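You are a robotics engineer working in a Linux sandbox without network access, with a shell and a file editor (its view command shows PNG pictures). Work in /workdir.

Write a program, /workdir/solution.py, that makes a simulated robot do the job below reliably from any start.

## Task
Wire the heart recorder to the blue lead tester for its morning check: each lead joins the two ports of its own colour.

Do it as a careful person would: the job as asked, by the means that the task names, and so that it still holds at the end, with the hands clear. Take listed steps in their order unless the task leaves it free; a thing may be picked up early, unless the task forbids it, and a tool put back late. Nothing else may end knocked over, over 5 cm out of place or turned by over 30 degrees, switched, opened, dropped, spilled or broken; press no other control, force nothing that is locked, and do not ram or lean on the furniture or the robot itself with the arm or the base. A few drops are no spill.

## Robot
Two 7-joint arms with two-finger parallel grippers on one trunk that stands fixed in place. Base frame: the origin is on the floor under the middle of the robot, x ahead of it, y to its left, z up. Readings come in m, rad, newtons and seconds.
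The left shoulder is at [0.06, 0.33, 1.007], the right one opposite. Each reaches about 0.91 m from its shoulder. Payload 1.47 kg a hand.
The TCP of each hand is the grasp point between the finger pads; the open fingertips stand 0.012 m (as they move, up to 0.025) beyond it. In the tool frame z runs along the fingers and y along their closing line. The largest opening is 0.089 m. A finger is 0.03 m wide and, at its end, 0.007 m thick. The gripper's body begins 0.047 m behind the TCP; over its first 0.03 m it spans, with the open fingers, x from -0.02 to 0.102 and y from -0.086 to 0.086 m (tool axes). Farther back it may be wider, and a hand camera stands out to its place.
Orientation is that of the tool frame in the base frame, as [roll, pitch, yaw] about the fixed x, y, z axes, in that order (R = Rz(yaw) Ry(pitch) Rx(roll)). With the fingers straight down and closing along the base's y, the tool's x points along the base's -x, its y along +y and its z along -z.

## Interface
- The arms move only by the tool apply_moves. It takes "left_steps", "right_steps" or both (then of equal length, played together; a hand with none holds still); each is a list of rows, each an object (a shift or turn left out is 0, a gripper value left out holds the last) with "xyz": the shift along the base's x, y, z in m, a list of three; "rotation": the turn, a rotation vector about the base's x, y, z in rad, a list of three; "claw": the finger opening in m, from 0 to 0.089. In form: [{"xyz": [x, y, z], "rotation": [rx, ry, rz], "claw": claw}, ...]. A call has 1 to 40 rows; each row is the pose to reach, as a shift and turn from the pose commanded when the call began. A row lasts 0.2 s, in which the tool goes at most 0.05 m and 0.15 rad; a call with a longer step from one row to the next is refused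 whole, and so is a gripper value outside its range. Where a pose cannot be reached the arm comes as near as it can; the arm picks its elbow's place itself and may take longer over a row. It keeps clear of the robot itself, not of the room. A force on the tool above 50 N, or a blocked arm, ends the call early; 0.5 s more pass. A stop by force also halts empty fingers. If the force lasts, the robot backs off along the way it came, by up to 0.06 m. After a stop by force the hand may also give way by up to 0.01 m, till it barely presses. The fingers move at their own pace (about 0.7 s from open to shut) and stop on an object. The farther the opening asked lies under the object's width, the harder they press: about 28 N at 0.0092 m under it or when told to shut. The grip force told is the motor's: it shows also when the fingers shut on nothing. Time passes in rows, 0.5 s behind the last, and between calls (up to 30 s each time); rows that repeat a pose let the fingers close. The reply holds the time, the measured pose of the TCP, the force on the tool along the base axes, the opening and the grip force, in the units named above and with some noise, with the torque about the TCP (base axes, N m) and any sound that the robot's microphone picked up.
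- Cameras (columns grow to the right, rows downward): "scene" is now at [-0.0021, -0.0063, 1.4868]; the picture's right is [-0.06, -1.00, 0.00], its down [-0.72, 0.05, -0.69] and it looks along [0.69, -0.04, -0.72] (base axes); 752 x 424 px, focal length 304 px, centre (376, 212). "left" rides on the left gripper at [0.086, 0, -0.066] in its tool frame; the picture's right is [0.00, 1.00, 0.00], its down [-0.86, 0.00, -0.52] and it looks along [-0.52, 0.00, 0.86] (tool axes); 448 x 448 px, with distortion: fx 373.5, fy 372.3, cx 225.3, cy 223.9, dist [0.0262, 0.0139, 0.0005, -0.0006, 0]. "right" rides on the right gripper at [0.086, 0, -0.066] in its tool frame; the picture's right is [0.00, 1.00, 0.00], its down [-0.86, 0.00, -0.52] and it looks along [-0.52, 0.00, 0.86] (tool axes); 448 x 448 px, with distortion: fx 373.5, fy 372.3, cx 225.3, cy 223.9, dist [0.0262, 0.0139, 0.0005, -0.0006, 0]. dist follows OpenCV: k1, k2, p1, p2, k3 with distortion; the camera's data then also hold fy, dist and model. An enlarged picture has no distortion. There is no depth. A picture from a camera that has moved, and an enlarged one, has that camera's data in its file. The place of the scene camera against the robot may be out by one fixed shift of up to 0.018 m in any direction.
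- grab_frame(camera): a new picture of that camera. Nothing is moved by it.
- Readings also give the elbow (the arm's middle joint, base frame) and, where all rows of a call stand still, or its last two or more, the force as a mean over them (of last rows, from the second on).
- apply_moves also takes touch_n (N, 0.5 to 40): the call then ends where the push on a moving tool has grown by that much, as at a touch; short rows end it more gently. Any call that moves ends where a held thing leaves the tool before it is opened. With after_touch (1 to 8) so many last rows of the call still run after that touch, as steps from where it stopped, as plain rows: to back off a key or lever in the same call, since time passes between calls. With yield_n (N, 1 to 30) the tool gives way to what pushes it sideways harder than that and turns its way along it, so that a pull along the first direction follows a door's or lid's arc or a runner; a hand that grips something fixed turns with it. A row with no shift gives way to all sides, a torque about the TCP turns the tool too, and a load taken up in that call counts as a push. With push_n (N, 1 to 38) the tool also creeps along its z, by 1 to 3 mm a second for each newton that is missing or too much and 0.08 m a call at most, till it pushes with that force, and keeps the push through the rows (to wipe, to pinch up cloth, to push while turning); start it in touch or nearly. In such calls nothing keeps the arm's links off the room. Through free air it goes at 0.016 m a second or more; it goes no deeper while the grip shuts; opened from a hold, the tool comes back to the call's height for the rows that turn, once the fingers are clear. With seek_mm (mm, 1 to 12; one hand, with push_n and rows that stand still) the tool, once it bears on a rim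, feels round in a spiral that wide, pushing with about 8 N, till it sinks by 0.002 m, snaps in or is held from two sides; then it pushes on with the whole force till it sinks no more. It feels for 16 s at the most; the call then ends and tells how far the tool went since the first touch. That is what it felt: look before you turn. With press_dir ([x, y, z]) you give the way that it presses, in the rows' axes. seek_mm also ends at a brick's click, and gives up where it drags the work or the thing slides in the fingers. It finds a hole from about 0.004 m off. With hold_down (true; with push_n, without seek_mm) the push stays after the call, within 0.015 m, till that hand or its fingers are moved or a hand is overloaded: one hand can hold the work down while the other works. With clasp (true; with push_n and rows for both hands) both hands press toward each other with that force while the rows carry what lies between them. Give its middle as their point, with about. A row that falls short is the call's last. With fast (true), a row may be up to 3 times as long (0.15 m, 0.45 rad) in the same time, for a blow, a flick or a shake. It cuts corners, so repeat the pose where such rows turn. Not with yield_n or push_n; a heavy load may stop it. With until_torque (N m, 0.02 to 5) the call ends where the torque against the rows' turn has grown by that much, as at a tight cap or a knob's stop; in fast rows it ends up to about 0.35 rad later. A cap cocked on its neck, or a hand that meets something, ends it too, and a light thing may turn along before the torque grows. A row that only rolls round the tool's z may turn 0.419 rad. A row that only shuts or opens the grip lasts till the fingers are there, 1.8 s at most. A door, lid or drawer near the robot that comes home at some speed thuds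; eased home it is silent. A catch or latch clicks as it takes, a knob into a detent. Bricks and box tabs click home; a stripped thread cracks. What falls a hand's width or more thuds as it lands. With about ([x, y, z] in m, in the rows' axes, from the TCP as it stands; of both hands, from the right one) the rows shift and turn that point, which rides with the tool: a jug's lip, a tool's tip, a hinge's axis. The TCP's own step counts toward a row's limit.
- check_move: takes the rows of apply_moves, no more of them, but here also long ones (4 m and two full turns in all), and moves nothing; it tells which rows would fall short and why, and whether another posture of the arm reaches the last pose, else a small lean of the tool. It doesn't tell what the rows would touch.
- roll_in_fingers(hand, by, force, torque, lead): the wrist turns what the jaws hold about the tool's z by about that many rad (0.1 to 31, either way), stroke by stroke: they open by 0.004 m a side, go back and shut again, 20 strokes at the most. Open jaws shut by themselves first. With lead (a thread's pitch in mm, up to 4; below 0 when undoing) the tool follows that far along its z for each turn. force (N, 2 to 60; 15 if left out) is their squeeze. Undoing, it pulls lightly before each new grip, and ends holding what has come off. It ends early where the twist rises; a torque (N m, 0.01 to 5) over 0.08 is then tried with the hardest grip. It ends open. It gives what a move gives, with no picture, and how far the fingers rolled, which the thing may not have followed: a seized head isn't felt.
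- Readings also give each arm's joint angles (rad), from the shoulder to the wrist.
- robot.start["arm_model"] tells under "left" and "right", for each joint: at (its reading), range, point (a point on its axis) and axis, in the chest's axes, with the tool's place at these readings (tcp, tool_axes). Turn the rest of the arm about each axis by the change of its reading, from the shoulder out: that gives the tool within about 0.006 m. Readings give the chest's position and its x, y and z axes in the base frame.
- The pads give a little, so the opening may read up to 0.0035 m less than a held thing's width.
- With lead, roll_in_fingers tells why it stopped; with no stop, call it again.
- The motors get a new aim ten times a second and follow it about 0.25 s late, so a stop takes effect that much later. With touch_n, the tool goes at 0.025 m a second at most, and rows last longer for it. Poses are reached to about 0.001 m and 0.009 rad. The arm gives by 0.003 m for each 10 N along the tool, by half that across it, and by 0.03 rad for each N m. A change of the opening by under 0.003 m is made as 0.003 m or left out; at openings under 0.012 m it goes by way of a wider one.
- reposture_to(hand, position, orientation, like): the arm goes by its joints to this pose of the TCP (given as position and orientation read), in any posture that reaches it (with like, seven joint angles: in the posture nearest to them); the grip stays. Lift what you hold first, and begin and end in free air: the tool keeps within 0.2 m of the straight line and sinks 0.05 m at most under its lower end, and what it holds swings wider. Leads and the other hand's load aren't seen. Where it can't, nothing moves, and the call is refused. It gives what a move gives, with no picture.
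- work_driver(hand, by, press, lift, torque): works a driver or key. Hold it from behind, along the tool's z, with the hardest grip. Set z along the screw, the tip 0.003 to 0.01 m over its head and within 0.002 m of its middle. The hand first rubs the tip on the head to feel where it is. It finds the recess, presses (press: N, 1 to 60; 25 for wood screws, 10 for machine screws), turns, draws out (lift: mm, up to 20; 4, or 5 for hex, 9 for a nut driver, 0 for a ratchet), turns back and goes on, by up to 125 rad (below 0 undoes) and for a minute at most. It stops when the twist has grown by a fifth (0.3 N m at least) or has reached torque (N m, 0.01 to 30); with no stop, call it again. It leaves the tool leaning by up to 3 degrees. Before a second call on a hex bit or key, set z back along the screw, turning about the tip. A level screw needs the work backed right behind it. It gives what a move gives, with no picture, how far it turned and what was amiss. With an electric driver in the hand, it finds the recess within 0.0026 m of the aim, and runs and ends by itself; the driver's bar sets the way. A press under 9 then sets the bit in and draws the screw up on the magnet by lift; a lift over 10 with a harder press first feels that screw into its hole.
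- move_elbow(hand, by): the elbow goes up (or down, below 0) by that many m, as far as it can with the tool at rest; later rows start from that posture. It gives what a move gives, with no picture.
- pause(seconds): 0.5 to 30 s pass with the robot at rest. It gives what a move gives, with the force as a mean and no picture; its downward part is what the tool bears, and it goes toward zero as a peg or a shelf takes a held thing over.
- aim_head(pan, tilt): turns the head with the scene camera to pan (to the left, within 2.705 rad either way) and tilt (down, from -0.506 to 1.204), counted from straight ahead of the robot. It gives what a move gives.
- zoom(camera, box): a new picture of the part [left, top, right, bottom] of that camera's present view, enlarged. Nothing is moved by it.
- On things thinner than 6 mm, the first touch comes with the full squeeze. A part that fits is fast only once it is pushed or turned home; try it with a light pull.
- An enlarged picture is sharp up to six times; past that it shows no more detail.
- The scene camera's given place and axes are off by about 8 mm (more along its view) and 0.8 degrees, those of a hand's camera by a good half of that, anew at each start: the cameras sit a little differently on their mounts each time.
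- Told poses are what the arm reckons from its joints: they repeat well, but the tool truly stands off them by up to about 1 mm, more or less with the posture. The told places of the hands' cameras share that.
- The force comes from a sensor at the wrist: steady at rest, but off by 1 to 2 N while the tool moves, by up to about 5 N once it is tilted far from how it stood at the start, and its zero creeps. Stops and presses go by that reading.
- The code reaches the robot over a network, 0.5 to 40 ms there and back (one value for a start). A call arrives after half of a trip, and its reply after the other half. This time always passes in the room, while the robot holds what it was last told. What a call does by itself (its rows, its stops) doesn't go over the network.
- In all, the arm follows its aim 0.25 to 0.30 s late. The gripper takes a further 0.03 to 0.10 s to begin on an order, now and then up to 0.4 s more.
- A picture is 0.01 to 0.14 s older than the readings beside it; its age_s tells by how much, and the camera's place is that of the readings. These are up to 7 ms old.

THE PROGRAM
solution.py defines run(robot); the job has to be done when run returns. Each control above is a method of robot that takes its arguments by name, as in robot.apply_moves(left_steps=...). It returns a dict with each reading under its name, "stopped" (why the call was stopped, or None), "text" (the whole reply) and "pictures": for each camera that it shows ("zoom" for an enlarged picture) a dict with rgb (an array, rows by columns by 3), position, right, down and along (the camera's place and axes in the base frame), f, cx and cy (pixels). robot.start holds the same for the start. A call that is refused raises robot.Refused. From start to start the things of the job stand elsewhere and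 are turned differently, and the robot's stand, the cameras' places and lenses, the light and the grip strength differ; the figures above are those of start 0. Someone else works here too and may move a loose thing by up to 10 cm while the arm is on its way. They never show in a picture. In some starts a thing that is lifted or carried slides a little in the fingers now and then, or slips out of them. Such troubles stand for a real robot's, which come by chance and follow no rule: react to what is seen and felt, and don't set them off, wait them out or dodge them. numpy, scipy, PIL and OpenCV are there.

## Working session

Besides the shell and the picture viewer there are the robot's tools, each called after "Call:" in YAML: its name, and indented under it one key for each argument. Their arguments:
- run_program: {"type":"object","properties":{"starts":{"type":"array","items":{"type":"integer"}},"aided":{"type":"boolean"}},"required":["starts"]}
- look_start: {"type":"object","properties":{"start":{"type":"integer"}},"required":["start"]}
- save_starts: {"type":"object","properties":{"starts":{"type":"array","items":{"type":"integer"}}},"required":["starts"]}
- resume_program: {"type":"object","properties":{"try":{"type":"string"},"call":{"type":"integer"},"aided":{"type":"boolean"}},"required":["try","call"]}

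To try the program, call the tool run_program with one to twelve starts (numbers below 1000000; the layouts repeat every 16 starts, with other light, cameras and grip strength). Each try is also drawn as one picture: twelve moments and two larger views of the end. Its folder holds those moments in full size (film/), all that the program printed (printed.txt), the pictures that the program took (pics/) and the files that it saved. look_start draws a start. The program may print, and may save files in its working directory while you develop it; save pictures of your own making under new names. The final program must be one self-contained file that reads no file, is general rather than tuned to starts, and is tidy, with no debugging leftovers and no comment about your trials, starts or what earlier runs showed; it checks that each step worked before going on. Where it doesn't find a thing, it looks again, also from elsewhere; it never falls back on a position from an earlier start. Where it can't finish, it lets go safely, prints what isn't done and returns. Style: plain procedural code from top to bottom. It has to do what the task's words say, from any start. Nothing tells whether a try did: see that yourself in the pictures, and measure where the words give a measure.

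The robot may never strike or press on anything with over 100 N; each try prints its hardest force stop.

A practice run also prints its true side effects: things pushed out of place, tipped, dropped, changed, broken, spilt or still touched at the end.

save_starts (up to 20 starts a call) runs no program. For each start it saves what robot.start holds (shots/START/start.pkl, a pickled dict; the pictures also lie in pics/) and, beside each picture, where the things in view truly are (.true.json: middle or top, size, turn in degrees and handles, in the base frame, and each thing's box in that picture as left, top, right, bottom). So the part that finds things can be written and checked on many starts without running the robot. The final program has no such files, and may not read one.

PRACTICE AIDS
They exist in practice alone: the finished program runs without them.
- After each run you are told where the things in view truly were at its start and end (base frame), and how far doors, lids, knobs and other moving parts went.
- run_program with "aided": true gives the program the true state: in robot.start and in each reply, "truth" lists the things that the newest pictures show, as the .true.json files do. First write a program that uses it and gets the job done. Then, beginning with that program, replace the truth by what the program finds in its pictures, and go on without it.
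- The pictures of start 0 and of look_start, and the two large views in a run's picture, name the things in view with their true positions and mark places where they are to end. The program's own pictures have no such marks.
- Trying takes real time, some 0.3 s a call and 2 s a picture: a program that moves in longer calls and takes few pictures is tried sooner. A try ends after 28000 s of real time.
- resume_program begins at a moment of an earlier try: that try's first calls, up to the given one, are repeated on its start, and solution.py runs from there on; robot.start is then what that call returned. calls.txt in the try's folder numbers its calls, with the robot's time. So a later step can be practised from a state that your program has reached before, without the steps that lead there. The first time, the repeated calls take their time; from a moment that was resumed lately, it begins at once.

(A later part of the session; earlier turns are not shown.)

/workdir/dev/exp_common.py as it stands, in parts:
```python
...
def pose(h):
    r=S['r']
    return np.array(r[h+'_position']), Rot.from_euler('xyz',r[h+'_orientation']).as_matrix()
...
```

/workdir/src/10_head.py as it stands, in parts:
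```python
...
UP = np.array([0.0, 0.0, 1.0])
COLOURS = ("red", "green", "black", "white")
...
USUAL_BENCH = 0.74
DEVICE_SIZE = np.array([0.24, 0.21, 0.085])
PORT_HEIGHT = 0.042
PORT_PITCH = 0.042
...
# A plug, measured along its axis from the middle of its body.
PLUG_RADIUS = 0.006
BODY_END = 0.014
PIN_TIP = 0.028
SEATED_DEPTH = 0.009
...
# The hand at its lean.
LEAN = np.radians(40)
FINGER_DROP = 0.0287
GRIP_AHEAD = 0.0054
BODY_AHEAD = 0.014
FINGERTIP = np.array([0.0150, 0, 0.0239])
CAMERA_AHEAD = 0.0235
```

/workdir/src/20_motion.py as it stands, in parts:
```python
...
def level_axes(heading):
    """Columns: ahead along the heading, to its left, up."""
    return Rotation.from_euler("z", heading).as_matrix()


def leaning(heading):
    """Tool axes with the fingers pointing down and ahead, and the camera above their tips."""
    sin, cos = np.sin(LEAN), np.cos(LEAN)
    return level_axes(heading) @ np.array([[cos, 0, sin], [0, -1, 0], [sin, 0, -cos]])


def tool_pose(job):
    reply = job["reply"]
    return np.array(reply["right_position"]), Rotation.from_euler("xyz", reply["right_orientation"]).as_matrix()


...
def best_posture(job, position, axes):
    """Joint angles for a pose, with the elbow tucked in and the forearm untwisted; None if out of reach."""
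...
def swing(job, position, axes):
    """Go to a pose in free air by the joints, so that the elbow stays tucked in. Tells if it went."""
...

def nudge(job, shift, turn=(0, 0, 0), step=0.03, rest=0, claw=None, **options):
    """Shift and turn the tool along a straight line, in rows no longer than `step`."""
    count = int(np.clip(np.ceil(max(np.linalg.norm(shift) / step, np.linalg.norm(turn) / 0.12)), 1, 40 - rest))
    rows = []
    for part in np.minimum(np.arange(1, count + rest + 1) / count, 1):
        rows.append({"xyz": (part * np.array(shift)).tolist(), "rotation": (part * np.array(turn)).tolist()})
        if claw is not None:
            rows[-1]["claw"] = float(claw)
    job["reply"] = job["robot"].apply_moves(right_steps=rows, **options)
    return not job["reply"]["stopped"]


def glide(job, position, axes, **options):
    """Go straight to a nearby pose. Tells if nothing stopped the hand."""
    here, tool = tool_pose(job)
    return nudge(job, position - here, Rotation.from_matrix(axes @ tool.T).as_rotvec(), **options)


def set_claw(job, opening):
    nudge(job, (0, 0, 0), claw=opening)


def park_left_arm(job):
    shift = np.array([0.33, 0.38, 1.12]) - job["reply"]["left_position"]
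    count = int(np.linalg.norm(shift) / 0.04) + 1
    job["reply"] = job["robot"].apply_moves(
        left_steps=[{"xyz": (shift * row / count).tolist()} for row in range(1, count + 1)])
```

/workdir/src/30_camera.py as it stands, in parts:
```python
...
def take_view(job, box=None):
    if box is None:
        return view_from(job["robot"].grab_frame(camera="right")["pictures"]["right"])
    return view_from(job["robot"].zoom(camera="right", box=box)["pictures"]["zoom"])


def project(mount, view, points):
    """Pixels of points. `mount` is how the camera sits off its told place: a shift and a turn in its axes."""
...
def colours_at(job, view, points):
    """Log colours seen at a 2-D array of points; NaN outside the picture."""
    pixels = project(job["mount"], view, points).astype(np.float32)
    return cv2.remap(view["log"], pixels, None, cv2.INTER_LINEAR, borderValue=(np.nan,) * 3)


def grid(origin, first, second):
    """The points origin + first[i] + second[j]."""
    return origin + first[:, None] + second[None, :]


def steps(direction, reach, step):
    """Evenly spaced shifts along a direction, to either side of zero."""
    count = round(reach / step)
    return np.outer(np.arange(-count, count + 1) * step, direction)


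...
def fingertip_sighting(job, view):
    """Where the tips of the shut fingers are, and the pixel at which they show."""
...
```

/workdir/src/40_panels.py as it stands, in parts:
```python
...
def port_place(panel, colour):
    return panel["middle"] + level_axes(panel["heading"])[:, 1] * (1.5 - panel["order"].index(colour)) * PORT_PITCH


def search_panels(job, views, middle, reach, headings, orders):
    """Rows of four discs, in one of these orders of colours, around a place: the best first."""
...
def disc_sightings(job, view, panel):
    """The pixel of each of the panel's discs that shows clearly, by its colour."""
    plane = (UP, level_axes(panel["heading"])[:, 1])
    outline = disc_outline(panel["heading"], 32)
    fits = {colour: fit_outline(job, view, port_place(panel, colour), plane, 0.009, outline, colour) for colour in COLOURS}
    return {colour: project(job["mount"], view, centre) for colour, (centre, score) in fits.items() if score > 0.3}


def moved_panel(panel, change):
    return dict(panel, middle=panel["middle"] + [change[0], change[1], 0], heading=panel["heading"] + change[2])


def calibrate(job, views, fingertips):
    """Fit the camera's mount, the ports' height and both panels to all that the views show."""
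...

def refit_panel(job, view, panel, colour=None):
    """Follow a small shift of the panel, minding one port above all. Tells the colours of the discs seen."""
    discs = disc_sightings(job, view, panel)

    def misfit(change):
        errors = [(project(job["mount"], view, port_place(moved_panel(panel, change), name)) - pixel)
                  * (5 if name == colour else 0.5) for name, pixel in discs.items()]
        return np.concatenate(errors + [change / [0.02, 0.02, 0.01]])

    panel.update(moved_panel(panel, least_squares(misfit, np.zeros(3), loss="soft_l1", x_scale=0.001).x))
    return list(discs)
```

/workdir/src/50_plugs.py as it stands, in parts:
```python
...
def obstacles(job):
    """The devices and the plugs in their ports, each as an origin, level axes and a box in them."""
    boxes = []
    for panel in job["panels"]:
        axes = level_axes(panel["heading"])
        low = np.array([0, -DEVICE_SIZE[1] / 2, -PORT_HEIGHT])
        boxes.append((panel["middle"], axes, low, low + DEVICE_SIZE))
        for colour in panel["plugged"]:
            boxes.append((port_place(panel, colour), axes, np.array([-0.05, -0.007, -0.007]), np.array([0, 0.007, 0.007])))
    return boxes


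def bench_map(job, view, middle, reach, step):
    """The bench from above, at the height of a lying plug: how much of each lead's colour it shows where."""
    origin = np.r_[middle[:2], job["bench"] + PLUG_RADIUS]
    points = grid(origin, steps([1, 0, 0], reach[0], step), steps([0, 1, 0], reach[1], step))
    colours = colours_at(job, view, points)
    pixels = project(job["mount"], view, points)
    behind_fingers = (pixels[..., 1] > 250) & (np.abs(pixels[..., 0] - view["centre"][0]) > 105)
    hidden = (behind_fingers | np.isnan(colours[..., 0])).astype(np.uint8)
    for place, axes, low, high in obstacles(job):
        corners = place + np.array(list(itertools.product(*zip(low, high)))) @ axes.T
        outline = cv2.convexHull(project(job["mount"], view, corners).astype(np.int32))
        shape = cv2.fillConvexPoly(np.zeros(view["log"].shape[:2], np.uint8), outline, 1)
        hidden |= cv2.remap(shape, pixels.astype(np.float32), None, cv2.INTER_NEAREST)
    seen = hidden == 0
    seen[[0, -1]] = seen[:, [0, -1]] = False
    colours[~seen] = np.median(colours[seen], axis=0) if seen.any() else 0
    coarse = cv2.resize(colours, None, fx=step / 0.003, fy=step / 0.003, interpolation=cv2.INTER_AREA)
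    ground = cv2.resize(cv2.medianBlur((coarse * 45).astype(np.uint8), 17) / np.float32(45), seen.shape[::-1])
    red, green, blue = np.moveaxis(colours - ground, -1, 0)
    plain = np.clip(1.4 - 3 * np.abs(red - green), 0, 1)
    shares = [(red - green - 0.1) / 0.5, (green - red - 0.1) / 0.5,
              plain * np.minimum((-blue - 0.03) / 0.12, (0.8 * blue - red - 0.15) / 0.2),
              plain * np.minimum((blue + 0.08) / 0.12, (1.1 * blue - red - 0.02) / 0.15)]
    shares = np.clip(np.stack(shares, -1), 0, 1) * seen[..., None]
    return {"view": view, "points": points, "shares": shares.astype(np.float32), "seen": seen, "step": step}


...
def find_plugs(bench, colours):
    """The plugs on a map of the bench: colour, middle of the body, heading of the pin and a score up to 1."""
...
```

```bash
cd /workdir; python3 - <<'EOF'
h=open('src/10_head.py').read()
h=h.replace("DEVICE_SIZE = np.array([0.24, 0.21, 0.085])\n","RECORDER_SIZE = np.array([0.24, 0.21, 0.085])\nTESTER_SIZE = np.array([0.14, 0.186, 0.085])\n")
h=h.replace("CAMERA_AHEAD = 0.0235\n","""# Its cross-sections: place along the tool's z, lowest x and half of the width with shut fingers.
HAND_SECTIONS = np.array([(-0.125, -0.057, 0.052), (-0.086, -0.057, 0.052), (-0.080, -0.020, 0.052), (-0.043, -0.020, 0.052),
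                          (-0.035, -0.016, 0.031), (-0.021, -0.016, 0.018), (0.014, -0.016, 0.014), (0.025, -0.016, 0.007)])
""")
open('src/10_head.py','w').write(h)

s=open('src/40_panels.py').read()
i=s.index('def refit_panel')
s=s[:i]+'''def refit_panel(job, views, panel, colour=None):
    """Follow a small shift of the panel, minding one port above all. Tells the colours of the discs seen."""
    discs = [(view, name, pixel) for view in views for name, pixel in disc_sightings(job, view, panel).items()]

    def misfit(change):
        errors = [(project(job["mount"], view, port_place(moved_panel(panel, change), name)) - pixel)
                  * (5 if name == colour else 0.5) for view, name, pixel in discs]
        return np.concatenate(errors + [change / [0.02, 0.02, 0.02]])

    panel.update(moved_panel(panel, least_squares(misfit, np.zeros(3), loss="soft_l1", x_scale=0.001).x))
    return [name for _, name, _ in discs]


def track_panel(job, views, panel):
    """Search around the panel's last place, and follow it if it has been moved. Tells if it had."""
    headings = panel["heading"] + np.radians(np.arange(-20, 21, 5))
    best = search_panels(job, views, panel["middle"], (0.11, 0.11), headings, [panel["order"]])[0]
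    same = search_panels(job, views, panel["middle"], (0.003, 0.003), [panel["heading"]], [panel["order"]])[0]
    if best["score"] < max(0.45, same["score"] + 0.12):
        return False
    panel.update(best)
    refit_panel(job, views, panel)
    return True


def find_panels(job):
    """Look over the bench for both rows of ports, look at each from near and calibrate. Tells if both were found."""
    headings, orders = np.radians(np.arange(-32, 33, 4)), list(itertools.permutations(COLOURS))
    views, panels, fingertips = [], [], []
    for stations in (((0.51, -0.27), (0.51, -0.13), (0.51, 0.01)), ((0.58, 0.15), (0.58, -0.06), (0.58, -0.27)),
                     ((0.42, -0.27), (0.42, -0.06), (0.42, 0.15))):
        views += [take_view(job) for x, y in stations if swing(job, np.array([x, y, job["bench"] + 0.25]), leaning(0))]
        if views:
            found = search_panels(job, views, np.array([0.72, -0.1, job["bench"] + PORT_HEIGHT]), (0.15, 0.4), headings, orders)
            panels = [found[0], next(panel for panel in found if abs(panel["middle"][1] - found[0]["middle"][1]) > 0.16)]
            if panels[1]["score"] > 0.55:
                break
    else:
        return False
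    job["panels"] = sorted(panels, key=lambda panel: -panel["middle"][1])
    job["right bound"] = min(job["right bound"], job["panels"][1]["middle"][1] - 1.5 * PORT_PITCH - 0.13)
    set_claw(job, 0)
    blueness = []
    for panel in job["panels"]:
        axes = level_axes(panel["heading"])
        swing(job, panel["middle"] + axes @ [-0.14, 0, 0.10], leaning(panel["heading"]))
        views.append(take_view(job))
        fingertips.append(fingertip_sighting(job, views[-1]))
        panel.update(search_panels(job, views[-1:], panel["middle"], (0.11, 0.11), headings, orders)[0], plugged=[])
        rim = colours_at(job, views[-1], grid(panel["middle"] + 0.040 * UP, steps(UP, 0.003, 0.001), steps(axes[:, 1], 0.08, 0.002)))
        blueness.append(np.nanmedian(rim[..., 2] - rim[..., 0]))
    for panel, blue in zip(job["panels"], blueness):
        panel["name"], panel["size"] = ("tester", TESTER_SIZE) if blue == max(blueness) else ("recorder", RECORDER_SIZE)
    calibrate(job, views, fingertips)
    return all(panel["score"] > 0.55 for panel in job["panels"])
'''
open('src/40_panels.py','w').write(s)

s=open('src/50_plugs.py').read()
s=s.replace("""        low = np.array([0, -DEVICE_SIZE[1] / 2, -PORT_HEIGHT])
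        boxes.append((panel["middle"], axes, low, low + DEVICE_SIZE))""","""        low = np.array([0, -panel["size"][1] / 2, -PORT_HEIGHT])
        boxes.append((panel["middle"], axes, low, low + panel["size"]))""")
s=s.replace("(pixels[..., 1] > 250) & (np.abs(pixels[..., 0] - view[\"centre\"][0]) > 105)","(pixels[..., 1] > 280) & (np.abs(pixels[..., 0] - view[\"centre\"][0]) > 120)")
s+='''

def survey(job, stations):
    """Look down on the bench in front of the devices, from each station: a shift from the row of ports.

    Follows the devices and gives a map for each picture.
    """
    set_claw(job, WIDE_OPEN)
    left, right = (panel["middle"] for panel in job["panels"])
    middle = np.array([min(left[0], right[0]), (left[1] + right[1]) / 2, job["bench"]])
    places = sorted((middle + station for station in stations), key=lambda place: np.linalg.norm(place - tool_pose(job)[0]))
    views = [take_view(job) for place in places if travel(job, place, 0)]
    for panel in job["panels"] if views else []:
        track_panel(job, views, panel)
    return [bench_map(job, view, view["position"] + [0.08, 0, 0], (0.16, 0.24), 0.0015) for view in views]


def open_panels(job, colour):
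    return [panel for panel in job["panels"] if colour not in panel["plugged"]]


def loose_plugs(job, benches):
    """The likeliest plugs on these maps, no more of a colour than it has open ports."""
    colours = [colour for colour in COLOURS if open_panels(job, colour)]
    plugs = []
    for plug in sorted((plug for bench in benches for plug in find_plugs(bench, colours)), key=lambda plug: -plug["score"]):
        alike = [other for other in plugs if other["colour"] == plug["colour"]]
        if (plug["score"] > 0.2 and len(alike) < len(open_panels(job, plug["colour"]))
                and all(np.linalg.norm(other["middle"] - plug["middle"]) > 0.025 for other in alike)):
            plugs.append(plug)
    return plugs


def look_closely(job, plug):
    """Find a plug again from just above it, trying several sides against glare. None if it isn't there."""
    heading = np.clip(plug["heading"], -np.pi / 2, np.pi / 2)
    best = {"score": 0.25}
    for shift in ((-0.035, 0, 0.125), (0.02, 0, 0.125), (-0.035, 0.06, 0.135), (-0.035, -0.06, 0.135)):
        if not travel(job, plug["middle"] + level_axes(heading) @ shift, heading):
            continue
        bench = bench_map(job, take_view(job), plug["middle"], (0.09, 0.09), 0.001)
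        best = max([best] + find_plugs(bench, [plug["colour"]]), key=lambda found: found["score"])
        if best["score"] > 0.45:
            break
    return best if "middle" in best else None
'''
open('src/50_plugs.py','w').write(s)
EOF
cat > src/60_grasp.py <<'EOF'


# ---------------------------------------------------------------- taking a plug up and laying it down

def hand_points(opening):
    """Points all through the lower part of the hand, in tool axes."""
    z = np.linspace(HAND_SECTIONS[0, 0], HAND_SECTIONS[-1, 0], 26)[:, None, None]
    lowest, half_width = (np.interp(z, HAND_SECTIONS[:, 0], HAND_SECTIONS[:, column]) for column in (1, 2))
    x = np.linspace(0, 1, 5)[:, None] * (0.016 - lowest) + lowest
    y = np.linspace(-1, 1, 13) * (half_width + opening / 2)
    return np.stack(np.broadcast_arrays(x, y, z), -1).reshape(-1, 3)


def clearance(job, points):
    """How far these points stay from the devices and from the plugs in them, coming from above."""
    distances = []
    for place, axes, low, high in obstacles(job):
        local = (points - place) @ axes
        outside = np.maximum(np.maximum(low - local, 0) * [1, 1, 0], local - high)
        distances.append(np.linalg.norm(outside, axis=1).min())
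    return min(distances)


def clutter_at(bench, points):
    """How much of any lead's colour lies at a 2-D array of points; what wasn't seen counts a little."""
    cells = ((points - bench["points"][0, 0])[..., 1::-1] / bench["step"]).astype(np.float32)
    clutter = np.where(bench["seen"], bench["shares"].max(-1), 0.2).astype(np.float32)
    return cv2.remap(clutter, cells, None, cv2.INTER_LINEAR, borderValue=0.2)


def plan_grasp(job, plug, twist):
    """A grasp with the hand turned by `twist` against the plug. The cost grows with all that is in the way."""
    heading = (plug["heading"] + twist + np.pi) % (2 * np.pi) - np.pi
    axis, plug_left, _ = level_axes(plug["heading"]).T
    ahead, left, _ = level_axes(heading).T
    backwards = np.cos(twist) < 0
    pinch = plug["middle"] - (0 if backwards else BODY_AHEAD - GRIP_AHEAD) * axis
    position = np.r_[(pinch - GRIP_AHEAD * ahead)[:2], job["bench"] + FINGER_DROP]
    opening = 2 * (PLUG_RADIUS / abs(np.cos(twist)) + 0.012 * abs(np.tan(twist)) + 0.0035)
    room = clearance(job, position + hand_points(opening) @ leaning(heading).T)
    ground = grid(pinch, steps(ahead, 0.007, 0.001), steps(left, opening / 2 + 0.008, 0.001))
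    beside = np.abs((ground - pinch) @ plug_left) > PLUG_RADIUS + 0.002
    clutter = np.maximum(clutter_at(plug["bench"], ground)[beside] - 0.3, 0).sum()
    cost = clutter / 8 + 5 * abs(np.sin(twist)) + 8 * backwards + 300 * max(0, 0.012 - room) + 100 * (room < 0.003)
    return {"position": position, "heading": heading, "opening": opening, "backwards": backwards, "cost": cost,
            "colour": plug["colour"]}


def best_grasp(job, plug):
    """The cheapest grasp within the arm's reach, or None."""
    twists = np.radians(np.arange(-48, 49, 8))
    grasps = sorted((plan_grasp(job, plug, twist) for twist in np.r_[twists, twists + np.pi]), key=lambda grasp: grasp["cost"])
    for grasp in grasps:
        if grasp["cost"] < 100 and best_posture(job, grasp["position"], leaning(grasp["heading"])) is not None:
            return grasp
    return None


def finger_drop(opening):
    """How far the fingers reach below the TCP; they draw back as they open."""
    return FINGER_DROP - 0.010 * (opening ** 2 - (2 * PLUG_RADIUS) ** 2) / WIDE_OPEN ** 2


def touch_down(job, depth):
    """Sink slowly till the fingers touch. Gives the height of their tips, or None if nothing was felt."""
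    if nudge(job, -depth * UP, step=0.0015, touch_n=2.5):
        return None
    return tool_pose(job)[0][2] - finger_drop(job["reply"]["right_finger_gap"])


def feel_bench(job, benches):
    """Touch a bare spot of the bench. All that the camera saw stands higher or lower by what this shows."""
    spots = [(clutter_at(bench, grid(spot, steps([1, 0, 0], 0.012, 0.001), steps([0, 1, 0], 0.018, 0.001))).sum(), spot)
             for panel in job["panels"] for bench in benches
             for spot in grid(panel["middle"] - level_axes(panel["heading"])[:, 0] * 0.09, steps([1, 0, 0], 0.04, 0.01),
                              steps([0, 1, 0], 0.06, 0.01)).reshape(-1, 3)]
    spot = min(spots, key=lambda entry: entry[0])[1]
    set_claw(job, 2 * PLUG_RADIUS)
    if not travel(job, np.r_[spot[:2], job["bench"] + 0.11], 0):
        return False
    nudge(job, (FINGER_DROP - 0.09) * UP, touch_n=3)
    height = touch_down(job, 0.04)
    nudge(job, 0.09 * UP)
    if height is None:
        return False
    rise = height - job["bench"]
    job["bench"] = height
    job["mount"][:3] += rise * UP @ benches[0]["view"]["axes"]
    for panel in job["panels"]:
        panel["middle"][2] += rise
    return True


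def held_width(job):
    return job["reply"]["right_finger_gap"]


def take_plug(job, grasp):
    """Pinch the plug where it lies. Gives "firm" for a hold fit to plug with, "loose" for a lesser one, or None."""
    axes = leaning(grasp["heading"])
    if not travel(job, grasp["position"] + 0.09 * UP, grasp["heading"]):
        return None
    set_claw(job, grasp["opening"])
    if not glide(job, grasp["position"] + 0.018 * UP, axes, touch_n=4):
        return None
    glide(job, grasp["position"] + 0.016 * UP, axes, rest=1)
    height = touch_down(job, 0.022)
    if height is None or height > job["bench"] + 0.009:
        return None
    on_bench = height < job["bench"] + 0.002
    nudge(job, (FINGER_DROP - finger_drop(grasp["opening"]) + 0.0008) * UP)
    set_claw(job, 0)
    job["hang"] = tool_pose(job)[0][2] - height - PLUG_RADIUS
    if on_bench and held_width(job) > PLUG_WIDTHS[1]:
        on_bench = False
        set_claw(job, grasp["opening"])
        nudge(job, 0.0035 * UP)
        set_claw(job, 0)
    if held_width(job) < 0.004:
        return None
    return "firm" if on_bench and not grasp["backwards"] and holds_plug(job) else "loose"


def holds_plug(job):
    return PLUG_WIDTHS[0] < held_width(job) < PLUG_WIDTHS[1]


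def let_go(job):
    """Open a little and rise clear of the devices."""
    set_claw(job, max(held_width(job), 2 * PLUG_RADIUS) + 0.008)
    nudge(job, max(0.02, job["bench"] + SAFE_HEIGHT - tool_pose(job)[0][2]) * UP)


def carry(job, position, heading):
    """Lift the held plug just enough to clear all in the way, and take it to above a pose. Tells if it got there."""
    here, tool = tool_pose(job)
    start = np.arctan2(tool[1, 0], tool[0, 0])
    body = np.vstack([hand_points(2 * PLUG_RADIUS), steps([1, 0, 0], 0.045, 0.005) @ leaning(0) - FINGER_DROP * UP @ leaning(0)])
    for height in job["bench"] + np.array([0.085, 0.10, SAFE_HEIGHT]):
        path = [np.r_[(here + part * (position - here))[:2], height] + body @ leaning(start + part * (heading - start)).T
                for part in np.linspace(0, 1, 9)]
        if clearance(job, np.vstack(path)) > 0.012:
            break
    width = held_width(job)
    nudge(job, (height - here[2]) * UP, step=0.01, touch_n=5)
    return held_width(job) > width / 2 and travel(job, np.r_[position[:2], height], heading, hop=0.06)


def lay_down(job, benches, backwards=False):
    """Lay the held plug on the barest spot nearby, where it can be taken squarely."""
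    here, tool = tool_pose(job)
    start = np.arctan2(tool[1, 0], tool[0, 0])
    panel = min(job["panels"], key=lambda panel: np.linalg.norm(panel["middle"] - here))
    spots = grid(panel["middle"] - level_axes(panel["heading"])[:, 0] * 0.115, steps([1, 0, 0], 0.04, 0.01),
                 steps([0, 1, 0], 0.16, 0.01)).reshape(-1, 3)
    spots = spots[np.argsort(np.linalg.norm((spots - here)[:, :2], axis=1))[:120]]
    choices = []
    for heading in np.radians([-90, 90] if backwards else [-90, -45, 0, 45, 90]):
        ahead, left, _ = level_axes(heading).T
        for spot in spots:
            ground = grid(spot, steps(ahead, 0.03, 0.002), steps(left, 0.022, 0.002))
            clutter = min(clutter_at(bench, ground).mean() for bench in benches)
            choices.append((10 * clutter + 10 * np.linalg.norm((spot - here)[:2]) + 0.4 * abs(heading - start), spot, heading))
    for _, spot, heading in sorted(choices, key=lambda choice: choice[0]):
        position = np.r_[spot[:2], job["bench"] + FINGER_DROP] - BODY_AHEAD * level_axes(heading)[:, 0]
        if clearance(job, position + np.vstack([hand_points(0.03), [0.04, 0, 0.04]]) @ leaning(heading).T) > 0.015:
            carry(job, position, heading)
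            break
    put_down(job)


def put_down(job):
    """Sink till the held plug or the fingers rest on something, and let go."""
    if held_width(job) > 0.002:
        if nudge(job, (job["bench"] + FINGER_DROP + 0.015 - tool_pose(job)[0][2]) * UP, step=0.004, touch_n=4):
            touch_down(job, 0.018)
        nudge(job, 0.001 * UP)
    let_go(job)
EOF
cat > src/70_insert.py <<'EOF'


# ---------------------------------------------------------------- plugging in

def pin_place(job, panel, colour):
    """The tip of the held pin from the middle of a port: into it, to the left and up."""
    tcp = (tool_pose(job)[0] - port_place(panel, colour)) @ level_axes(panel["heading"])
    return tcp + [BODY_AHEAD + PIN_TIP, 0, -job["hang"]]


def tcp_for_pin(job, panel, colour, pin):
    return port_place(panel, colour) + level_axes(panel["heading"]) @ (np.array(pin) - [BODY_AHEAD + PIN_TIP, 0, -job["hang"]])


def move_pin(job, panel, colour, pin, **options):
    return glide(job, tcp_for_pin(job, panel, colour, pin), leaning(panel["heading"]), **options)


def felt_force(job):
    return np.array(job["reply"].get("right_mean force", job["reply"]["right_force"]))


def press(job, panel, colour, force, limit):
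    """Creep till the pin pushes with this force (pulls, below 0) or passes a depth. Gives the depth reached.

    The hand gives way to the sides, so that the pin doesn't jam.
    """
    axes = level_axes(panel["heading"])
    for _ in range(20):
        felt = (felt_force(job) - job["zero force"]) @ axes
        missing = force + felt[0]
        if abs(missing) < 0.8 or np.sign(force) * (pin_place(job, panel, colour)[0] - limit) > 0 or not holds_plug(job):
            break
        aside = np.clip(felt[1:] / 6000, -0.0006, 0.0006) * (np.abs(felt[1:]) > 0.7)
        nudge(job, axes @ np.r_[np.clip(missing / 2800, -0.002, 0.002), aside], rest=2)
    return pin_place(job, panel, colour)[0]


def face_port(job, panel, colour):
    """Bring the held plug in front of its port, and see exactly where that is. Tells if all is ready."""
    for _ in range(3):
        if not carry(job, tcp_for_pin(job, panel, colour, (-0.05, 0, 0)), panel["heading"]):
            return False
        view = take_view(job)
        if not track_panel(job, [view], panel) and colour in refit_panel(job, [view], panel, colour):
            break
    else:
        return False
    if not move_pin(job, panel, colour, (-0.03, 0, 0), step=0.005, touch_n=4):
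        return False
    nudge(job, (0, 0, 0), rest=2)
    job["zero force"] = felt_force(job)
    return holds_plug(job) and colour in refit_panel(job, [take_view(job)], panel, colour)


def find_hole(job, panel, colour):
    """Feel the face beside the hole, then try spots till the pin sinks in. Gives the face's depth, or None."""
    if not move_pin(job, panel, colour, (-0.012, 0.0055, 0), step=0.004, touch_n=3):
        return None
    if move_pin(job, panel, colour, (0.005, 0.0055, 0), step=0.0015, touch_n=2.5):
        return None
    face = press(job, panel, colour, 3.5, 0.006)
    spots = [np.array([left, up + left % 0.003 / 2]) for left in np.arange(-2, 3) * 0.0015 for up in np.arange(-5, 6) * 0.0015]
    spots.sort(key=lambda spot: np.linalg.norm(spot / [1, 2.2]))
    for spot in spots[:30]:
        nudge(job, -0.0045 * level_axes(panel["heading"])[:, 0])
        move_pin(job, panel, colour, np.r_[face - 0.003, job["aim"] + spot], rest=1)
        move_pin(job, panel, colour, np.r_[face + 0.001, job["aim"] + spot], step=0.002, rest=2)
        if press(job, panel, colour, 3.5, face + 0.003) > face + 0.0015:
            return face
        if not holds_plug(job):
            break
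    return None


def push_home(job, panel, colour, face):
    """Push the pin in, harder each time, till it holds against a light pull. Tells if it does."""
    for force in (12, 16, 20):
        seated = press(job, panel, colour, force, face + SEATED_DEPTH + 0.0025)
        pulled = press(job, panel, colour, -7, seated - 0.003)
        if seated > face + SEATED_DEPTH - 0.0025 and pulled > seated - 0.002 and holds_plug(job):
            press(job, panel, colour, 6, seated + 0.001)
            press(job, panel, colour, 0.5, seated + 0.001)
            job["aim"] = (job["aim"] + pin_place(job, panel, colour)[1:]) / 2
            return True
    return False


def plug_in(job, panel, colour):
    """Put the held plug into its port and let go. Where that fails, back off with it. Tells if it is in."""
    if not face_port(job, panel, colour):
        return False
    face = find_hole(job, panel, colour)
    if face is not None and push_home(job, panel, colour, face):
        panel["plugged"].append(colour)
        let_go(job)
        return True
    nudge(job, -0.03 * level_axes(panel["heading"])[:, 0], step=0.004)
    return False
EOF
cat > src/80_run.py <<'EOF'


# ---------------------------------------------------------------- the job

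def panel_for(job, plug):
    """The device that this end of the lead points to, of those that still lack its colour."""
    pointed_at = plug["middle"][1] + 0.15 * np.sin(plug["heading"])
    return min(open_panels(job, plug["colour"]), key=lambda panel: abs(port_place(panel, plug["colour"])[1] - pointed_at))


def next_plug(job, plugs):
    """The plug to take next: easy to grasp, near the ports, where wired leads would bury it, and not missed before."""
    choices = []
    for plug in plugs:
        grasp = best_grasp(job, plug)
        if grasp is not None:
            misses = sum(np.linalg.norm(place - plug["middle"]) < 0.02 for place in job["missed"])
            distance = min(panel["middle"][0] for panel in job["panels"]) - plug["middle"][0]
            choices.append((grasp["cost"] + 4 * misses + 25 * distance + 20 * max(0, 0.45 - plug["score"]), plug))
    return min(choices, key=lambda choice: choice[0])[1] if choices else None


def wire_plug(job, plug, benches):
    """One go at a plug: look closely, take it, and plug it in, or else lay it where it can be taken better."""
    job["missed"].append(plug["middle"])
    plug = look_closely(job, plug)
    grasp = plug and best_grasp(job, plug)
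    if grasp is None:
        return
    hold = take_plug(job, grasp)
    if hold == "firm" and plug_in(job, panel_for(job, plug), plug["colour"]):
        return
    if hold is not None and held_width(job) > 0.002:
        lay_down(job, benches, grasp["backwards"])
    else:
        let_go(job)


def wire_leads(job):
    if not find_panels(job):
        print("Not done: the two rows of ports weren't found.")
        return
    if not feel_bench(job, survey(job, NEAR_STATIONS)):
        print("Not done: the bench wasn't felt where it was seen.")
        return
    for _ in range(30):
        benches = survey(job, NEAR_STATIONS)
        if not any(open_panels(job, colour) for colour in COLOURS):
            print("Done: each lead joins the two ports of its colour.")
            return
        plug = next_plug(job, loose_plugs(job, benches))
        if plug is None:
            benches += survey(job, FAR_STATIONS)
            plug = next_plug(job, loose_plugs(job, benches))
        if plug is None:
            break
        wire_plug(job, plug, benches)
    for colour in COLOURS:
        for panel in open_panels(job, colour):
            print(f"Not done: the {colour} lead isn't in the {panel['name']}.")


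def run(robot):
    job = {"robot": robot, "reply": robot.start, "right bound": -0.40, "mount": np.zeros(6), "bench": USUAL_BENCH,
           "aim": np.zeros(2), "missed": []}
    park_left_arm(job)
    wire_leads(job)
EOF
python3 - <<'EOF'
h=open('/workdir/src/10_head.py').read()
h=h.replace("PLUG_RADIUS = 0.006\n","PLUG_RADIUS = 0.006\nPLUG_WIDTHS = (0.0110, 0.0137)\n")
h=h.replace("LEAN = np.radians(40)\n","LEAN = np.radians(40)\nWIDE_OPEN = 0.089\nSAFE_HEIGHT = 0.13\n")
h+='''
# Where the hand looks down from, counted from the bench between the two rows of ports.
NEAR_STATIONS = ((-0.21, 0.17, 0.25), (-0.21, -0.02, 0.25), (-0.21, -0.21, 0.25))
FAR_STATIONS = ((-0.27, 0.08, 0.22), (-0.27, -0.12, 0.22), (-0.15, 0.30, 0.25), (-0.12, 0.08, 0.22), (-0.12, -0.12, 0.22),
                (-0.15, -0.28, 0.25))
'''
open('/workdir/src/10_head.py','w').write(h)
s=open('/workdir/src/20_motion.py').read()
s=s.replace('''def nudge(job''','''def travel(job, position, heading, hop=0.2):
    """Go to a leaning pose in hops that keep near the straight line. Tells if it got there."""
    here, tool = tool_pose(job)
    start = np.arctan2(tool[1, 0], tool[0, 0])
    count = int(np.ceil(max(np.linalg.norm(position - here), 0.12 * abs(heading - start), 0.001) / hop))
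    if best_posture(job, position, leaning(heading)) is None:
        return False
    for part in np.arange(1, count + 1) / count:
        went = swing(job, here + part * (position - here), leaning(start + part * (heading - start)))
        if job["reply"]["stopped"]:
            break
    return went


def nudge(job''')
open('/workdir/src/20_motion.py','w').write(s)
EOF
cat > dev/tail.py <<'EOF'


# ---- development logging
import pickle as _pk, time as _tm, traceback as _tb
_LOG=open('log.txt','w'); _VIEWS=[]; _D=[0]; _N=[0]
def _f(v):
    if isinstance(v,dict): return '{'+', '.join('%s:%s'%(k,_f(x)) for k,x in v.items() if k in('colour','middle','heading','score','cost','opening','backwards','name','position'))+'}'
    if isinstance(v,np.ndarray): return str(np.round(v,4).tolist()) if v.size<8 else 'arr'
    if isinstance(v,(float,np.floating)): return '%.4f'%v
    if isinstance(v,(list,tuple)): return '['+', '.join(_f(x) for x in v)+']'
    return str(v)
def _w(*a):
    print('  '*_D[0]+' '.join(map(str,a)),file=_LOG); _LOG.flush()
def _wrap(name,args=True):
    fn=globals()[name]
    def g(job,*a,**k):
        _w('>',name,*[_f(x) for x in a if args],'#%d t=%.1f'%(_N[0],job['reply']['time_s'])); _D[0]+=1
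        try: r=fn(job,*a,**k)
        finally: _D[0]-=1
        _w('<',name,_f(r) if name!='survey' else len(r))
        if name in('find_panels','feel_bench'): _w('  state',_f(job['mount']*1000),_f(job['bench']),_f(job.get('panels',[])))
        if name=='take_plug': _w('  hang',_f(job.get('hang')),'gap',held_width(job))
        if name=='push_home': _w('  aim',_f(job['aim']*1000))
        if name=='press': _w('  pin',np.round(pin_place(job,a[0],a[1])*1000,1).tolist(),'F',np.round((felt_force(job)-job['zero force'])@level_axes(a[0]['heading']),1).tolist())
        return r
    globals()[name]=g
def _wrap1(name):
    fn=globals()[name]
    def g(job,*a,**k):
        r=fn(job,*a,**k); _w('=',name,_f(r),*([_f(a[1])] if name in('refit_panel','track_panel') else []),*(['d=%.4f'%(r-job['bench'])] if name=='touch_down' and r else [])); return r
    globals()[name]=g
for _n in ('find_panels','survey','feel_bench','wire_plug','lay_down','face_port','find_hole','push_home','plug_in','put_down','let_go'): _wrap(_n,False)
for _n in ('look_closely','take_plug','carry'): _wrap(_n)
for _n in ('loose_plugs','touch_down','refit_panel','next_plug'): _wrap1(_n)
_press=press
def press(job,panel,colour,force,limit):
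    job['_trace']=(panel,colour,[])
    r=_press(job,panel,colour,force,limit); tr=job.pop('_trace')[2]
    _w('press %.1f lim %.1f ->'%(force,limit*1000),np.round(pin_place(job,panel,colour)*1000,1).tolist(),' '.join(tr)); return r
_nudge=nudge
def nudge(job,*a,**k):
    r=_nudge(job,*a,**k)
    if '_trace' in job:
        p,c,t=job['_trace']; t.append('%.1f:%.1f,%.1f,%.1f'%(pin_place(job,p,c)[0]*1000,*((felt_force(job)-job['zero force'])@level_axes(p['heading']))))
    return r
_track=track_panel
def track_panel(job,views,panel):
    b=panel['middle'].copy(); r=_track(job,views,panel)
    if r: _w('!! TRACK moved',_f(b),_f(panel))
    return r
_bp=best_posture
class _R:
    def __init__(s,rb): s.rb=rb; s.start=rb.start; s.Refused=rb.Refused
    def __getattr__(s,n):
        fn=getattr(s.rb,n)
        def g(**k):
            _N[0]+=1
            try: r=fn(**k)
            except s.rb.Refused as e: _w('!! REFUSED',n,e); raise
            if n in('grab_frame','zoom'):
                _VIEWS.append((_N[0],{k2:v for k2,v in list(r['pictures'].values())[0].items() if k2!='rgb'},r.get('truth'),{k2:_JOB[0].get(k2) for k2 in()} )); _w('pic',_N[0])
                if r.get('truth'): _w('  TRUTH',[(t['name'],t['centre'],t.get('yaw'),t.get('tilt')) for t in r['truth'] if 'plug' in t['name'] or 'tester' in t['name'] or 'recorder' in t['name']])
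            else:
                ex=[l for l in r['text'].split('\n') if any(w in l for w in('leant','out of reach','sound','heard','slid','left the','thud','click'))]
                if ex or (r['stopped'] and 'touch' not in r['stopped']): _w('!! #%d'%_N[0],n,r['right_position'],r['right_force'],r['right_finger_gap'],r['stopped'],ex)
            return r
        return g
_JOB=[{}]
_wl=wire_leads
def wire_leads(job):
    _JOB[0]=job
    try: return _wl(job)
    finally:
        _pk.dump({k:v for k,v in job.items() if k not in('robot','reply')},open('job.pkl','wb'))
        _w('END t=%.1f calls=%d'%(job['reply']['time_s'],_N[0]))
_run=run
def run(robot):
    try: _run(_R(robot))
    except Exception: _w(_tb.format_exc()); raise
EOF
cat > build.sh <<'EOF'
#!/bin/sh
cd /workdir; if [ "$1" = final ]; then cat src/*.py > solution.py; else cat src/*.py dev/tail.py > solution.py; fi
python3 -m py_compile solution.py && wc -l solution.py
EOF
chmod +x build.sh; ./build.sh; python3 -m pyflakes solution.py 2>&1 | head
```

```text
908 solution.py
python3.13: No module named pyflakes
```

Call:
run_program:
  starts: [0]
  aided: true

```text
start 0: the program crashed; ended at 412 s after 291 calls; force stops 0; side effects: none; picture: runs/014_start0/film.png
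truly, at the start (base frame, m): green lead middle [0.546, -0.152, 0.742]; green plug middle [0.564, 0.042, 0.746], turned -119.0 degrees; green plug middle [0.529, -0.347, 0.746], turned 0.0 degrees; white lead middle [0.585, -0.051, 0.743]; white plug middle [0.576, 0.14, 0.746], turned -2.0 degrees; white plug middle [0.581, -0.242, 0.746], turned -10.0 degrees; red lead middle [0.638, -0.152, 0.743]; red plug middle [0.624, 0.041, 0.746], turned -4.0 degrees; red plug middle [0.654, -0.345, 0.746], turned 76.0 degrees; black lead middle [0.642, -0.077, 0.743]; black plug middle [0.637, 0.119, 0.746], turned 14.0 degrees; black plug middle [0.654, -0.272, 0.746], turned -23.0 degrees; round tape measure middle [0.6, 0.23, 0.749], turned -90.0 degrees
truly, at the end (base frame, m): green lead middle [0.591, -0.123, 0.76]; green plug middle [0.678, 0.006, 0.782], turned 59.0 degrees; green plug middle [0.667, -0.25, 0.782], turned -97.0 degrees; white lead middle [0.593, -0.043, 0.763]; white plug middle [0.675, 0.09, 0.782], turned -75.0 degrees; white plug middle [0.672, -0.166, 0.781], turned 103.0 degrees; red lead middle [0.638, -0.152, 0.743]; red plug middle [0.624, 0.041, 0.746], turned -3.0 degrees; red plug middle [0.654, -0.345, 0.746], turned 76.0 degrees; black lead middle [0.642, -0.077, 0.743]; black plug middle [0.637, 0.119, 0.746], turned 14.0 degrees; black plug middle [0.654, -0.272, 0.746], turned -23.0 degrees; lead tester middle [0.759, -0.194, 0.783], turned -94.0 degrees; heart recorder middle [0.815, 0.031, 0.783], turned -88.0 degrees; small ward tablet middle [0.645, 0.405, 0.802], turned 180.0 degrees
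Traceback (most recent call last):
  File "solution.py", line 907, in run
    try: _run(_R(robot))
         ~~~~^^^^^^^^^^^
  File "solution.py", line 829, in run
    wire_leads(job)
    ~~~~~~~~~~^^^^^
  File "solution.py", line 901, in wire_leads
    try: return _wl(job)
                ~~~^^^^^
  File "solution.py", line 819, in wire_leads
    wire_plug(job, plug, benches)
    ~~~~~~~~~^^^^^^^^^^^^^^^^^^^^
  File "solution.py", line 847, in g
    try: r=fn(job,*a,**k)
           ~~^^^^^^^^^^^^
  File "solution.py", line 798, in wire_plug
    let_go(job)
    ~~~~~~^^^^^
  File "solution.py", line 847, in g
    try: r=fn(job,*a,**k)
           ~~^^^^^^^^^^^^
  File "solution.py", line 615, in let_go
    set_claw(job, max(held_width(job), 2 * PLUG_RADIUS) + 0.008)
    ~~~~~~~~^^^^^^^^^^^^^^^^^^^^^^^^^^^^^^^^^^^^^^^^^^^^^^^^^^^^
  File "solution.py", line 152, in set_claw
    nudge(job, (0, 0, 0), claw=opening)
    ~~~~~^^^^^^^^^^^^^^^^^^^^^^^^^^^^^^
  File "solution.py", line 871, in nudge
    r=_nudge(job,*a,**k)
  File "solution.py", line 141, in nudge
    job["reply"] = job["robot"].apply_moves(right_steps=rows, **options)
                   ~~~~~~~~~~~~~~~~~~~~~~~~^^^^^^^^^^^^^^^^^^^^^^^^^^^^^
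  File "solution.py", line 887, in g
    try: r=fn(**k)
           ~~^^^^^
Refused: 0.097 is not a number from 0 to 0.089
```

```bash
cd /workdir; grep -v TRUTH runs/014_start0/log.txt | cut -c1-260 | head -150
```

```text
> find_panels #1 t=2.1
  pic 3
  pic 5
  pic 7
  pic 10
  pic 12
< find_panels True
  state [1.2023, -1.6388, -0.028, 2.6572, -1.7518, 1.6563] 0.7354 [{score:0.8250, middle:[0.6959, 0.0279, 0.7774], heading:0.0261, name:recorder}, {score:0.9383, middle:[0.6895, -0.1886, 0.7774], heading:-0.0795, name:tester}]
> survey #12 t=19.9
  pic 15
  pic 17
  pic 20
< survey 3
> feel_bench #20 t=33.4
  !! #25 apply_moves [0.5799, -0.1215, 0.769] [0.3, 0.3, 0.1] 0.0122 stopped in row 13 (right hand): the force on the tool changed by as much as was asked; the commanded pose now lies on the row's line, as far along as the tool got []
  = touch_down 0.7403 d=0.0049
< feel_bench True
  state [1.2072, -2.4053, -4.8369, 2.6572, -1.7518, 1.6563] 0.7403 [{score:0.8250, middle:[0.6959, 0.0279, 0.7823], heading:0.0261, name:recorder}, {score:0.9383, middle:[0.6895, -0.1886, 0.7823], heading:-0.0795, name:tester}]
> survey #26 t=47.2
  pic 29
  pic 31
  pic 34
< survey 3
= loose_plugs [{colour:green, middle:[0.5642, 0.0404, 0.7463], heading:1.5112, score:0.7631}, {colour:red, middle:[0.6259, 0.04, 0.7463], heading:1.6648, score:0.7268}, {colour:black, middle:[0.6364, 0.117, 0.7463], heading:1.6185, score:0.7044}, {colour:black
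= next_plug {colour:white, middle:[0.5819, -0.2386, 0.7463], heading:-1.7631, score:0.6283}
> wire_plug #34 t=58.8
  > look_closely {colour:white, middle:[0.5819, -0.2386, 0.7463], heading:-1.7631, score:0.6283} #34 t=58.8
    pic 37
  < look_closely {colour:white, middle:[0.5808, -0.2409, 0.7463], heading:-1.7600, score:0.7679}
  > take_plug {position:[0.5834, -0.2272, 0.769], heading:-1.7600, opening:0.0190, backwards:False, cost:0.0000, colour:white} #37 t=66.0
    !! #42 apply_moves [0.5836, -0.2273, 0.7691] [0.0, 0.1, 0.7] 0.0189 stopped in row 13 (right hand): the force on the tool changed by as much as was asked; the commanded pose now lies on the row's line, as far along as the tool got []
    = touch_down 0.7407 d=0.0004
  < take_plug firm
    hang 0.0236 gap 0.0125
  > plug_in #44 t=77.8
    > face_port #44 t=77.8
      > carry [0.5995, -0.1603, 0.8059] -0.0795 #44 t=77.8
      < carry True
      pic 50
      = refit_panel [red, green, black, white] {score:0.9383, middle:[0.6897, -0.189, 0.7823], heading:-0.0798, name:tester}
      pic 53
      = refit_panel [red, black, white] {score:0.9383, middle:[0.6896, -0.1888, 0.7823], heading:-0.0787, name:tester}
    < face_port True
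    > find_hole #53 t=89.2
      !! #55 apply_moves [0.6499, -0.16, 0.806] [-0.3, 0.5, 0.0] 0.0125 stopped in row 11 (right hand): the force on the tool changed by as much as was asked; the commanded pose now lies on the row's line, as far along as the tool got []
      press 3.5 lim 6.0 -> [0.2, 4.9, 0.2] 0.2:-2.6,-0.3,1.1 0.2:-2.6,-0.4,1.1 0.2:-3.9,-0.3,0.5
      press 3.5 lim 3.2 -> [3.3, 0.2, -0.0] 2.9:-0.3,0.4,-0.1 3.3:-1.7,1.5,0.2
    < find_hole 0.0002
    > push_home #63 t=102.6
      press 12.0 lim 11.7 -> [9.3, 0.4, -1.0] 4.2:-3.6,0.9,0.6 6.1:-4.8,0.8,0.9 7.9:-5.4,0.5,1.2 8.5:-7.7,0.3,1.6 9.0:-9.5,0.1,1.7 9.1:-10.1,0.1,1.1 9.3:-12.0,-0.2,1.7
      press -7.0 lim 6.3 -> [8.4, 0.6, 1.0] 9.2:-7.9,0.3,0.0 9.0:-3.7,1.1,-1.6 9.1:-0.6,1.0,-1.4 9.0:4.0,1.3,-2.0 8.9:6.1,1.7,-2.3 8.8:5.3,0.8,-0.8 8.4:6.9,0.9,-1.3
      press 6.0 lim 10.3 -> [8.7, 1.0, -0.4] 8.4:3.1,0.2,0.4 8.4:-0.6,-1.4,2.4 8.6:-3.4,-1.5,2.0 8.7:-5.5,-1.9,2.2
      press 0.5 lim 10.3 -> [8.6, 0.7, 0.2] 8.7:-1.6,-1.0,-1.7 8.7:-2.5,-0.9,-1.9 8.6:-0.9,0.7,-1.1
    < push_home True
      aim [0.3519, 0.0815]
    > let_go #84 t=127.0
    < let_go None
  < plug_in True
< wire_plug None
> survey #86 t=129.1
  pic 90
  pic 92
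  pic 95
< survey 3
= loose_plugs [{colour:green, middle:[0.564, 0.0422, 0.7463], heading:1.4622, score:0.7588}, {colour:green, middle:[0.5298, -0.3451, 0.7463], heading:-1.6595, score:0.7236}, {colour:red, middle:[0.6548, -0.3434, 0.7463], heading:-1.4609, score:0.7000}, {colour
= next_plug {colour:white, middle:[0.5782, 0.1422, 0.7463], heading:1.6133, score:0.6756}
> wire_plug #95 t=142.9
  > look_closely {colour:white, middle:[0.5782, 0.1422, 0.7463], heading:1.6133, score:0.6756} #95 t=142.9
    pic 97
    pic 99
  < look_closely {colour:white, middle:[0.5763, 0.1421, 0.7463], heading:1.6328, score:0.8120}
  > take_plug {position:[0.5772, 0.1281, 0.769], heading:1.6328, opening:0.0190, backwards:False, cost:0.0000, colour:white} #99 t=151.9
    !! #104 apply_moves [0.5776, 0.129, 0.769] [0.0, -0.1, 0.8] 0.0189 stopped in row 14 (right hand): the force on the tool changed by as much as was asked; the commanded pose now lies on the row's line, as far along as the tool got []
    = touch_down 0.7406 d=0.0003
  < take_plug firm
    hang 0.0235 gap 0.0125
  > plug_in #106 t=163.9
    > face_port #106 t=163.9
      > carry [0.6023, 0.0885, 0.8058] 0.0261 #106 t=163.9
      < carry True
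      pic 112
      = refit_panel [green, black, white] {score:0.8250, middle:[0.6955, 0.0274, 0.7823], heading:0.0267, name:recorder}
      pic 115
      = refit_panel [black, white] {score:0.8250, middle:[0.6956, 0.0278, 0.7823], heading:0.0267, name:recorder}
    < face_port True
    > find_hole #115 t=176.1
      !! #117 apply_moves [0.6532, 0.096, 0.8053] [-0.4, 0.2, 0.2] 0.0125 stopped in row 12 (right hand): the force on the tool changed by as much as was asked; the commanded pose now lies on the row's line, as far along as the tool got []
      press 3.5 lim 6.0 -> [1.5, 6.1, -0.4] 1.5:-1.8,1.2,0.1 1.5:-4.7,-0.0,1.0 1.5:-2.9,0.6,0.3
      press 3.5 lim 4.5 -> [4.6, 0.4, 0.3] 4.1:-1.0,-0.4,0.0 4.1:-1.3,-0.6,-0.5 4.6:-2.4,-0.7,-0.2
    < find_hole 0.0015
    > push_home #126 t=190.8
      press 12.0 lim 13.0 -> [10.6, 0.4, 0.4] 5.8:-4.8,-1.8,0.6 8.0:-4.4,-1.7,0.5 8.9:-5.7,-2.3,1.2 9.4:-8.0,-1.9,1.6 10.1:-9.5,-1.9,1.2 10.5:-11.1,-2.3,1.7 10.6:-11.0,-2.2,1.6 10.6:-10.9,-1.4,1.4 10.6:-11.9,-1.6,0.9
      press -7.0 lim 7.6 -> [10.0, -0.1, 1.3] 10.5:-8.0,-0.2,-0.6 10.5:-3.1,2.1,-2.4 10.4:-0.9,2.6,-2.4 10.2:2.9,3.5,-3.2 10.3:4.1,3.2,-3.1 10.1:5.4,3.5,-2.5 10.0:6.2,3.0,-2.5
      press 6.0 lim 11.6 -> [10.5, 0.3, -0.4] 10.1:2.3,1.0,0.6 10.3:-0.3,-0.8,1.8 10.4:-3.4,-1.5,2.3 10.5:-5.1,-1.9,2.7 10.5:-4.9,-1.6,2.0 10.5:-4.9,-1.5,1.9 10.5:-6.2,-1.1,2.1
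      press 0.5 lim 11.6 -> [10.4, 0.2, 0.3] 10.5:-2.1,1.2,-1.5 10.5:-1.3,2.0,-2.5 10.5:-2.4,1.0,-1.9 10.4:-1.2,0.7,-1.3
    < push_home True
      aim [0.2992, 0.1723]
    > let_go #153 t=222.2
    < let_go None
  < plug_in True
< wire_plug None
> survey #155 t=224.5
  pic 159
  pic 161
  pic 163
< survey 3
= loose_plugs [{colour:green, middle:[0.5301, -0.3449, 0.7463], heading:-1.6612, score:0.8071}, {colour:red, middle:[0.6253, 0.0392, 0.7463], heading:1.6801, score:0.7191}, {colour:green, middle:[0.5382, 0.0401, 0.7463], heading:1.9886, score:0.7143}, {colour:
= next_plug {colour:green, middle:[0.5382, 0.0401, 0.7463], heading:1.9886, score:0.7143}
> wire_plug #163 t=234.2
  > look_closely {colour:green, middle:[0.5382, 0.0401, 0.7463], heading:1.9886, score:0.7143} #163 t=234.2
    pic 166
  < look_closely {colour:green, middle:[0.5372, 0.0401, 0.7463], heading:1.9872, score:0.8694}
  > take_plug {position:[0.5429, 0.0273, 0.769], heading:1.9872, opening:0.0190, backwards:False, cost:1.7823, colour:green} #166 t=241.4
    !! #171 apply_moves [0.543, 0.0277, 0.769] [0.0, 0.1, 0.5] 0.0189 stopped in row 13 (right hand): the force on the tool changed by as much as was asked; the commanded pose now lies on the row's line, as far along as the tool got []
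    = touch_down 0.7406 d=0.0003
  < take_plug firm
    hang 0.0237 gap 0.0125
  > plug_in #173 t=253.2
    > face_port #173 t=253.2
      > carry [0.6042, 0.0044, 0.806] 0.0267 #173 t=253.2
      < carry True
      pic 179
      = refit_panel [red, green, black, white] {score:0.8250, middle:[0.6958, 0.028, 0.7823], heading:0.0265, name:recorder}
      pic 182
      = refit_panel [red, green, black, white] {score:0.8250, middle:[0.6957, 0.0278, 0.7823], heading:0.0269, name:recorder}
    < face_port True
    > find_hole #182 t=266.3
      !! #184 apply_moves [0.6549, 0.011, 0.8055] [-0.2, 0.0, -0.1] 0.0125 stopped in row 12 (right hand): the force on the tool changed by as much as was asked; the commanded pose now lies on the row's line, as far along as the tool got []
      press 3.5 lim 6.0 -> [0.9, 5.5, 0.5] 0.9:-2.5,-0.5,0.6 0.9:-2.5,-0.5,0.4 0.9:-4.8,-1.0,1.1 0.9:-2.7,-0.5,0.2 0.9:-4.7,-1.0,1.1 0.9:-2.7,-0.5,0.1
      press 3.5 lim 3.9 -> [3.7, -0.2, 0.2] 2.9:-1.1,-0.8,0.4 3.3:-2.2,-0.7,0.4 3.3:-2.5,-0.3,-0.1 3.7:-3.0,-0.3,-0.1
    < find_hole 0.0009
    > push_home #197 t=285.7
      press 12.0 lim 12.4 -> [9.4, 0.5, -0.0] 4.7:-5.7,-1.1,0.9 5.3:-8.1,-1.3,1.8 8.1:-6.1,-0.7,1.0 8.5:-8.1,-1.1,1.0 8.9:-10.0,-1.3,1.4 9.0:-11.1,-1.5,1.7 9.4:-12.5,-1.9,1.9
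      press -7.0 lim 6.4 -> [8.9, -0.4, 0.4] 9.4:-7.2,0.3,-0.8 9.3:-2.7,1.2,-2.4 9.3:0.4,2.2,-2.7 9.2:4.8,3.2,-4.2 9.1:5.6,2.7,-3.4 8.9:6.7,3.1,-3.0
      press 6.0 lim 10.4 -> [9.2, 0.4, -1.1] 9.0:2.4,0.5,-0.3 9.0:-1.1,-1.6,2.2 9.1:-4.1,-2.8,2.6 9.1:-5.2,-2.1,1.9 9.2:-5.4,-2.2,1.8
      press 0.5 lim 10.4 -> [9.1, -0.1, -0.0] 9.1:-1.2,0.5,-2.0
    < push_home True
      aim [0.0879, 0.0677]
    > let_go #216 t=307.7
    < let_go None
  < plug_in True
< wire_plug None
> survey #218 t=309.9
  pic 222
  pic 224
  pic 226
< survey 3
= loose_plugs [{colour:red, middle:[0.6249, 0.0394, 0.7463], heading:1.6815, score:0.7360}, {colour:black, middle:[0.6541, -0.2712, 0.7463], heading:-1.4257, score:0.6709}, {colour:green, middle:[0.5309, -0.317, 0.7463], heading:-1.6435, score:0.6058}, {colour
= next_plug {colour:green, middle:[0.5309, -0.317, 0.7463], heading:-1.6435, score:0.6058}
> wire_plug #226 t=319.6
```

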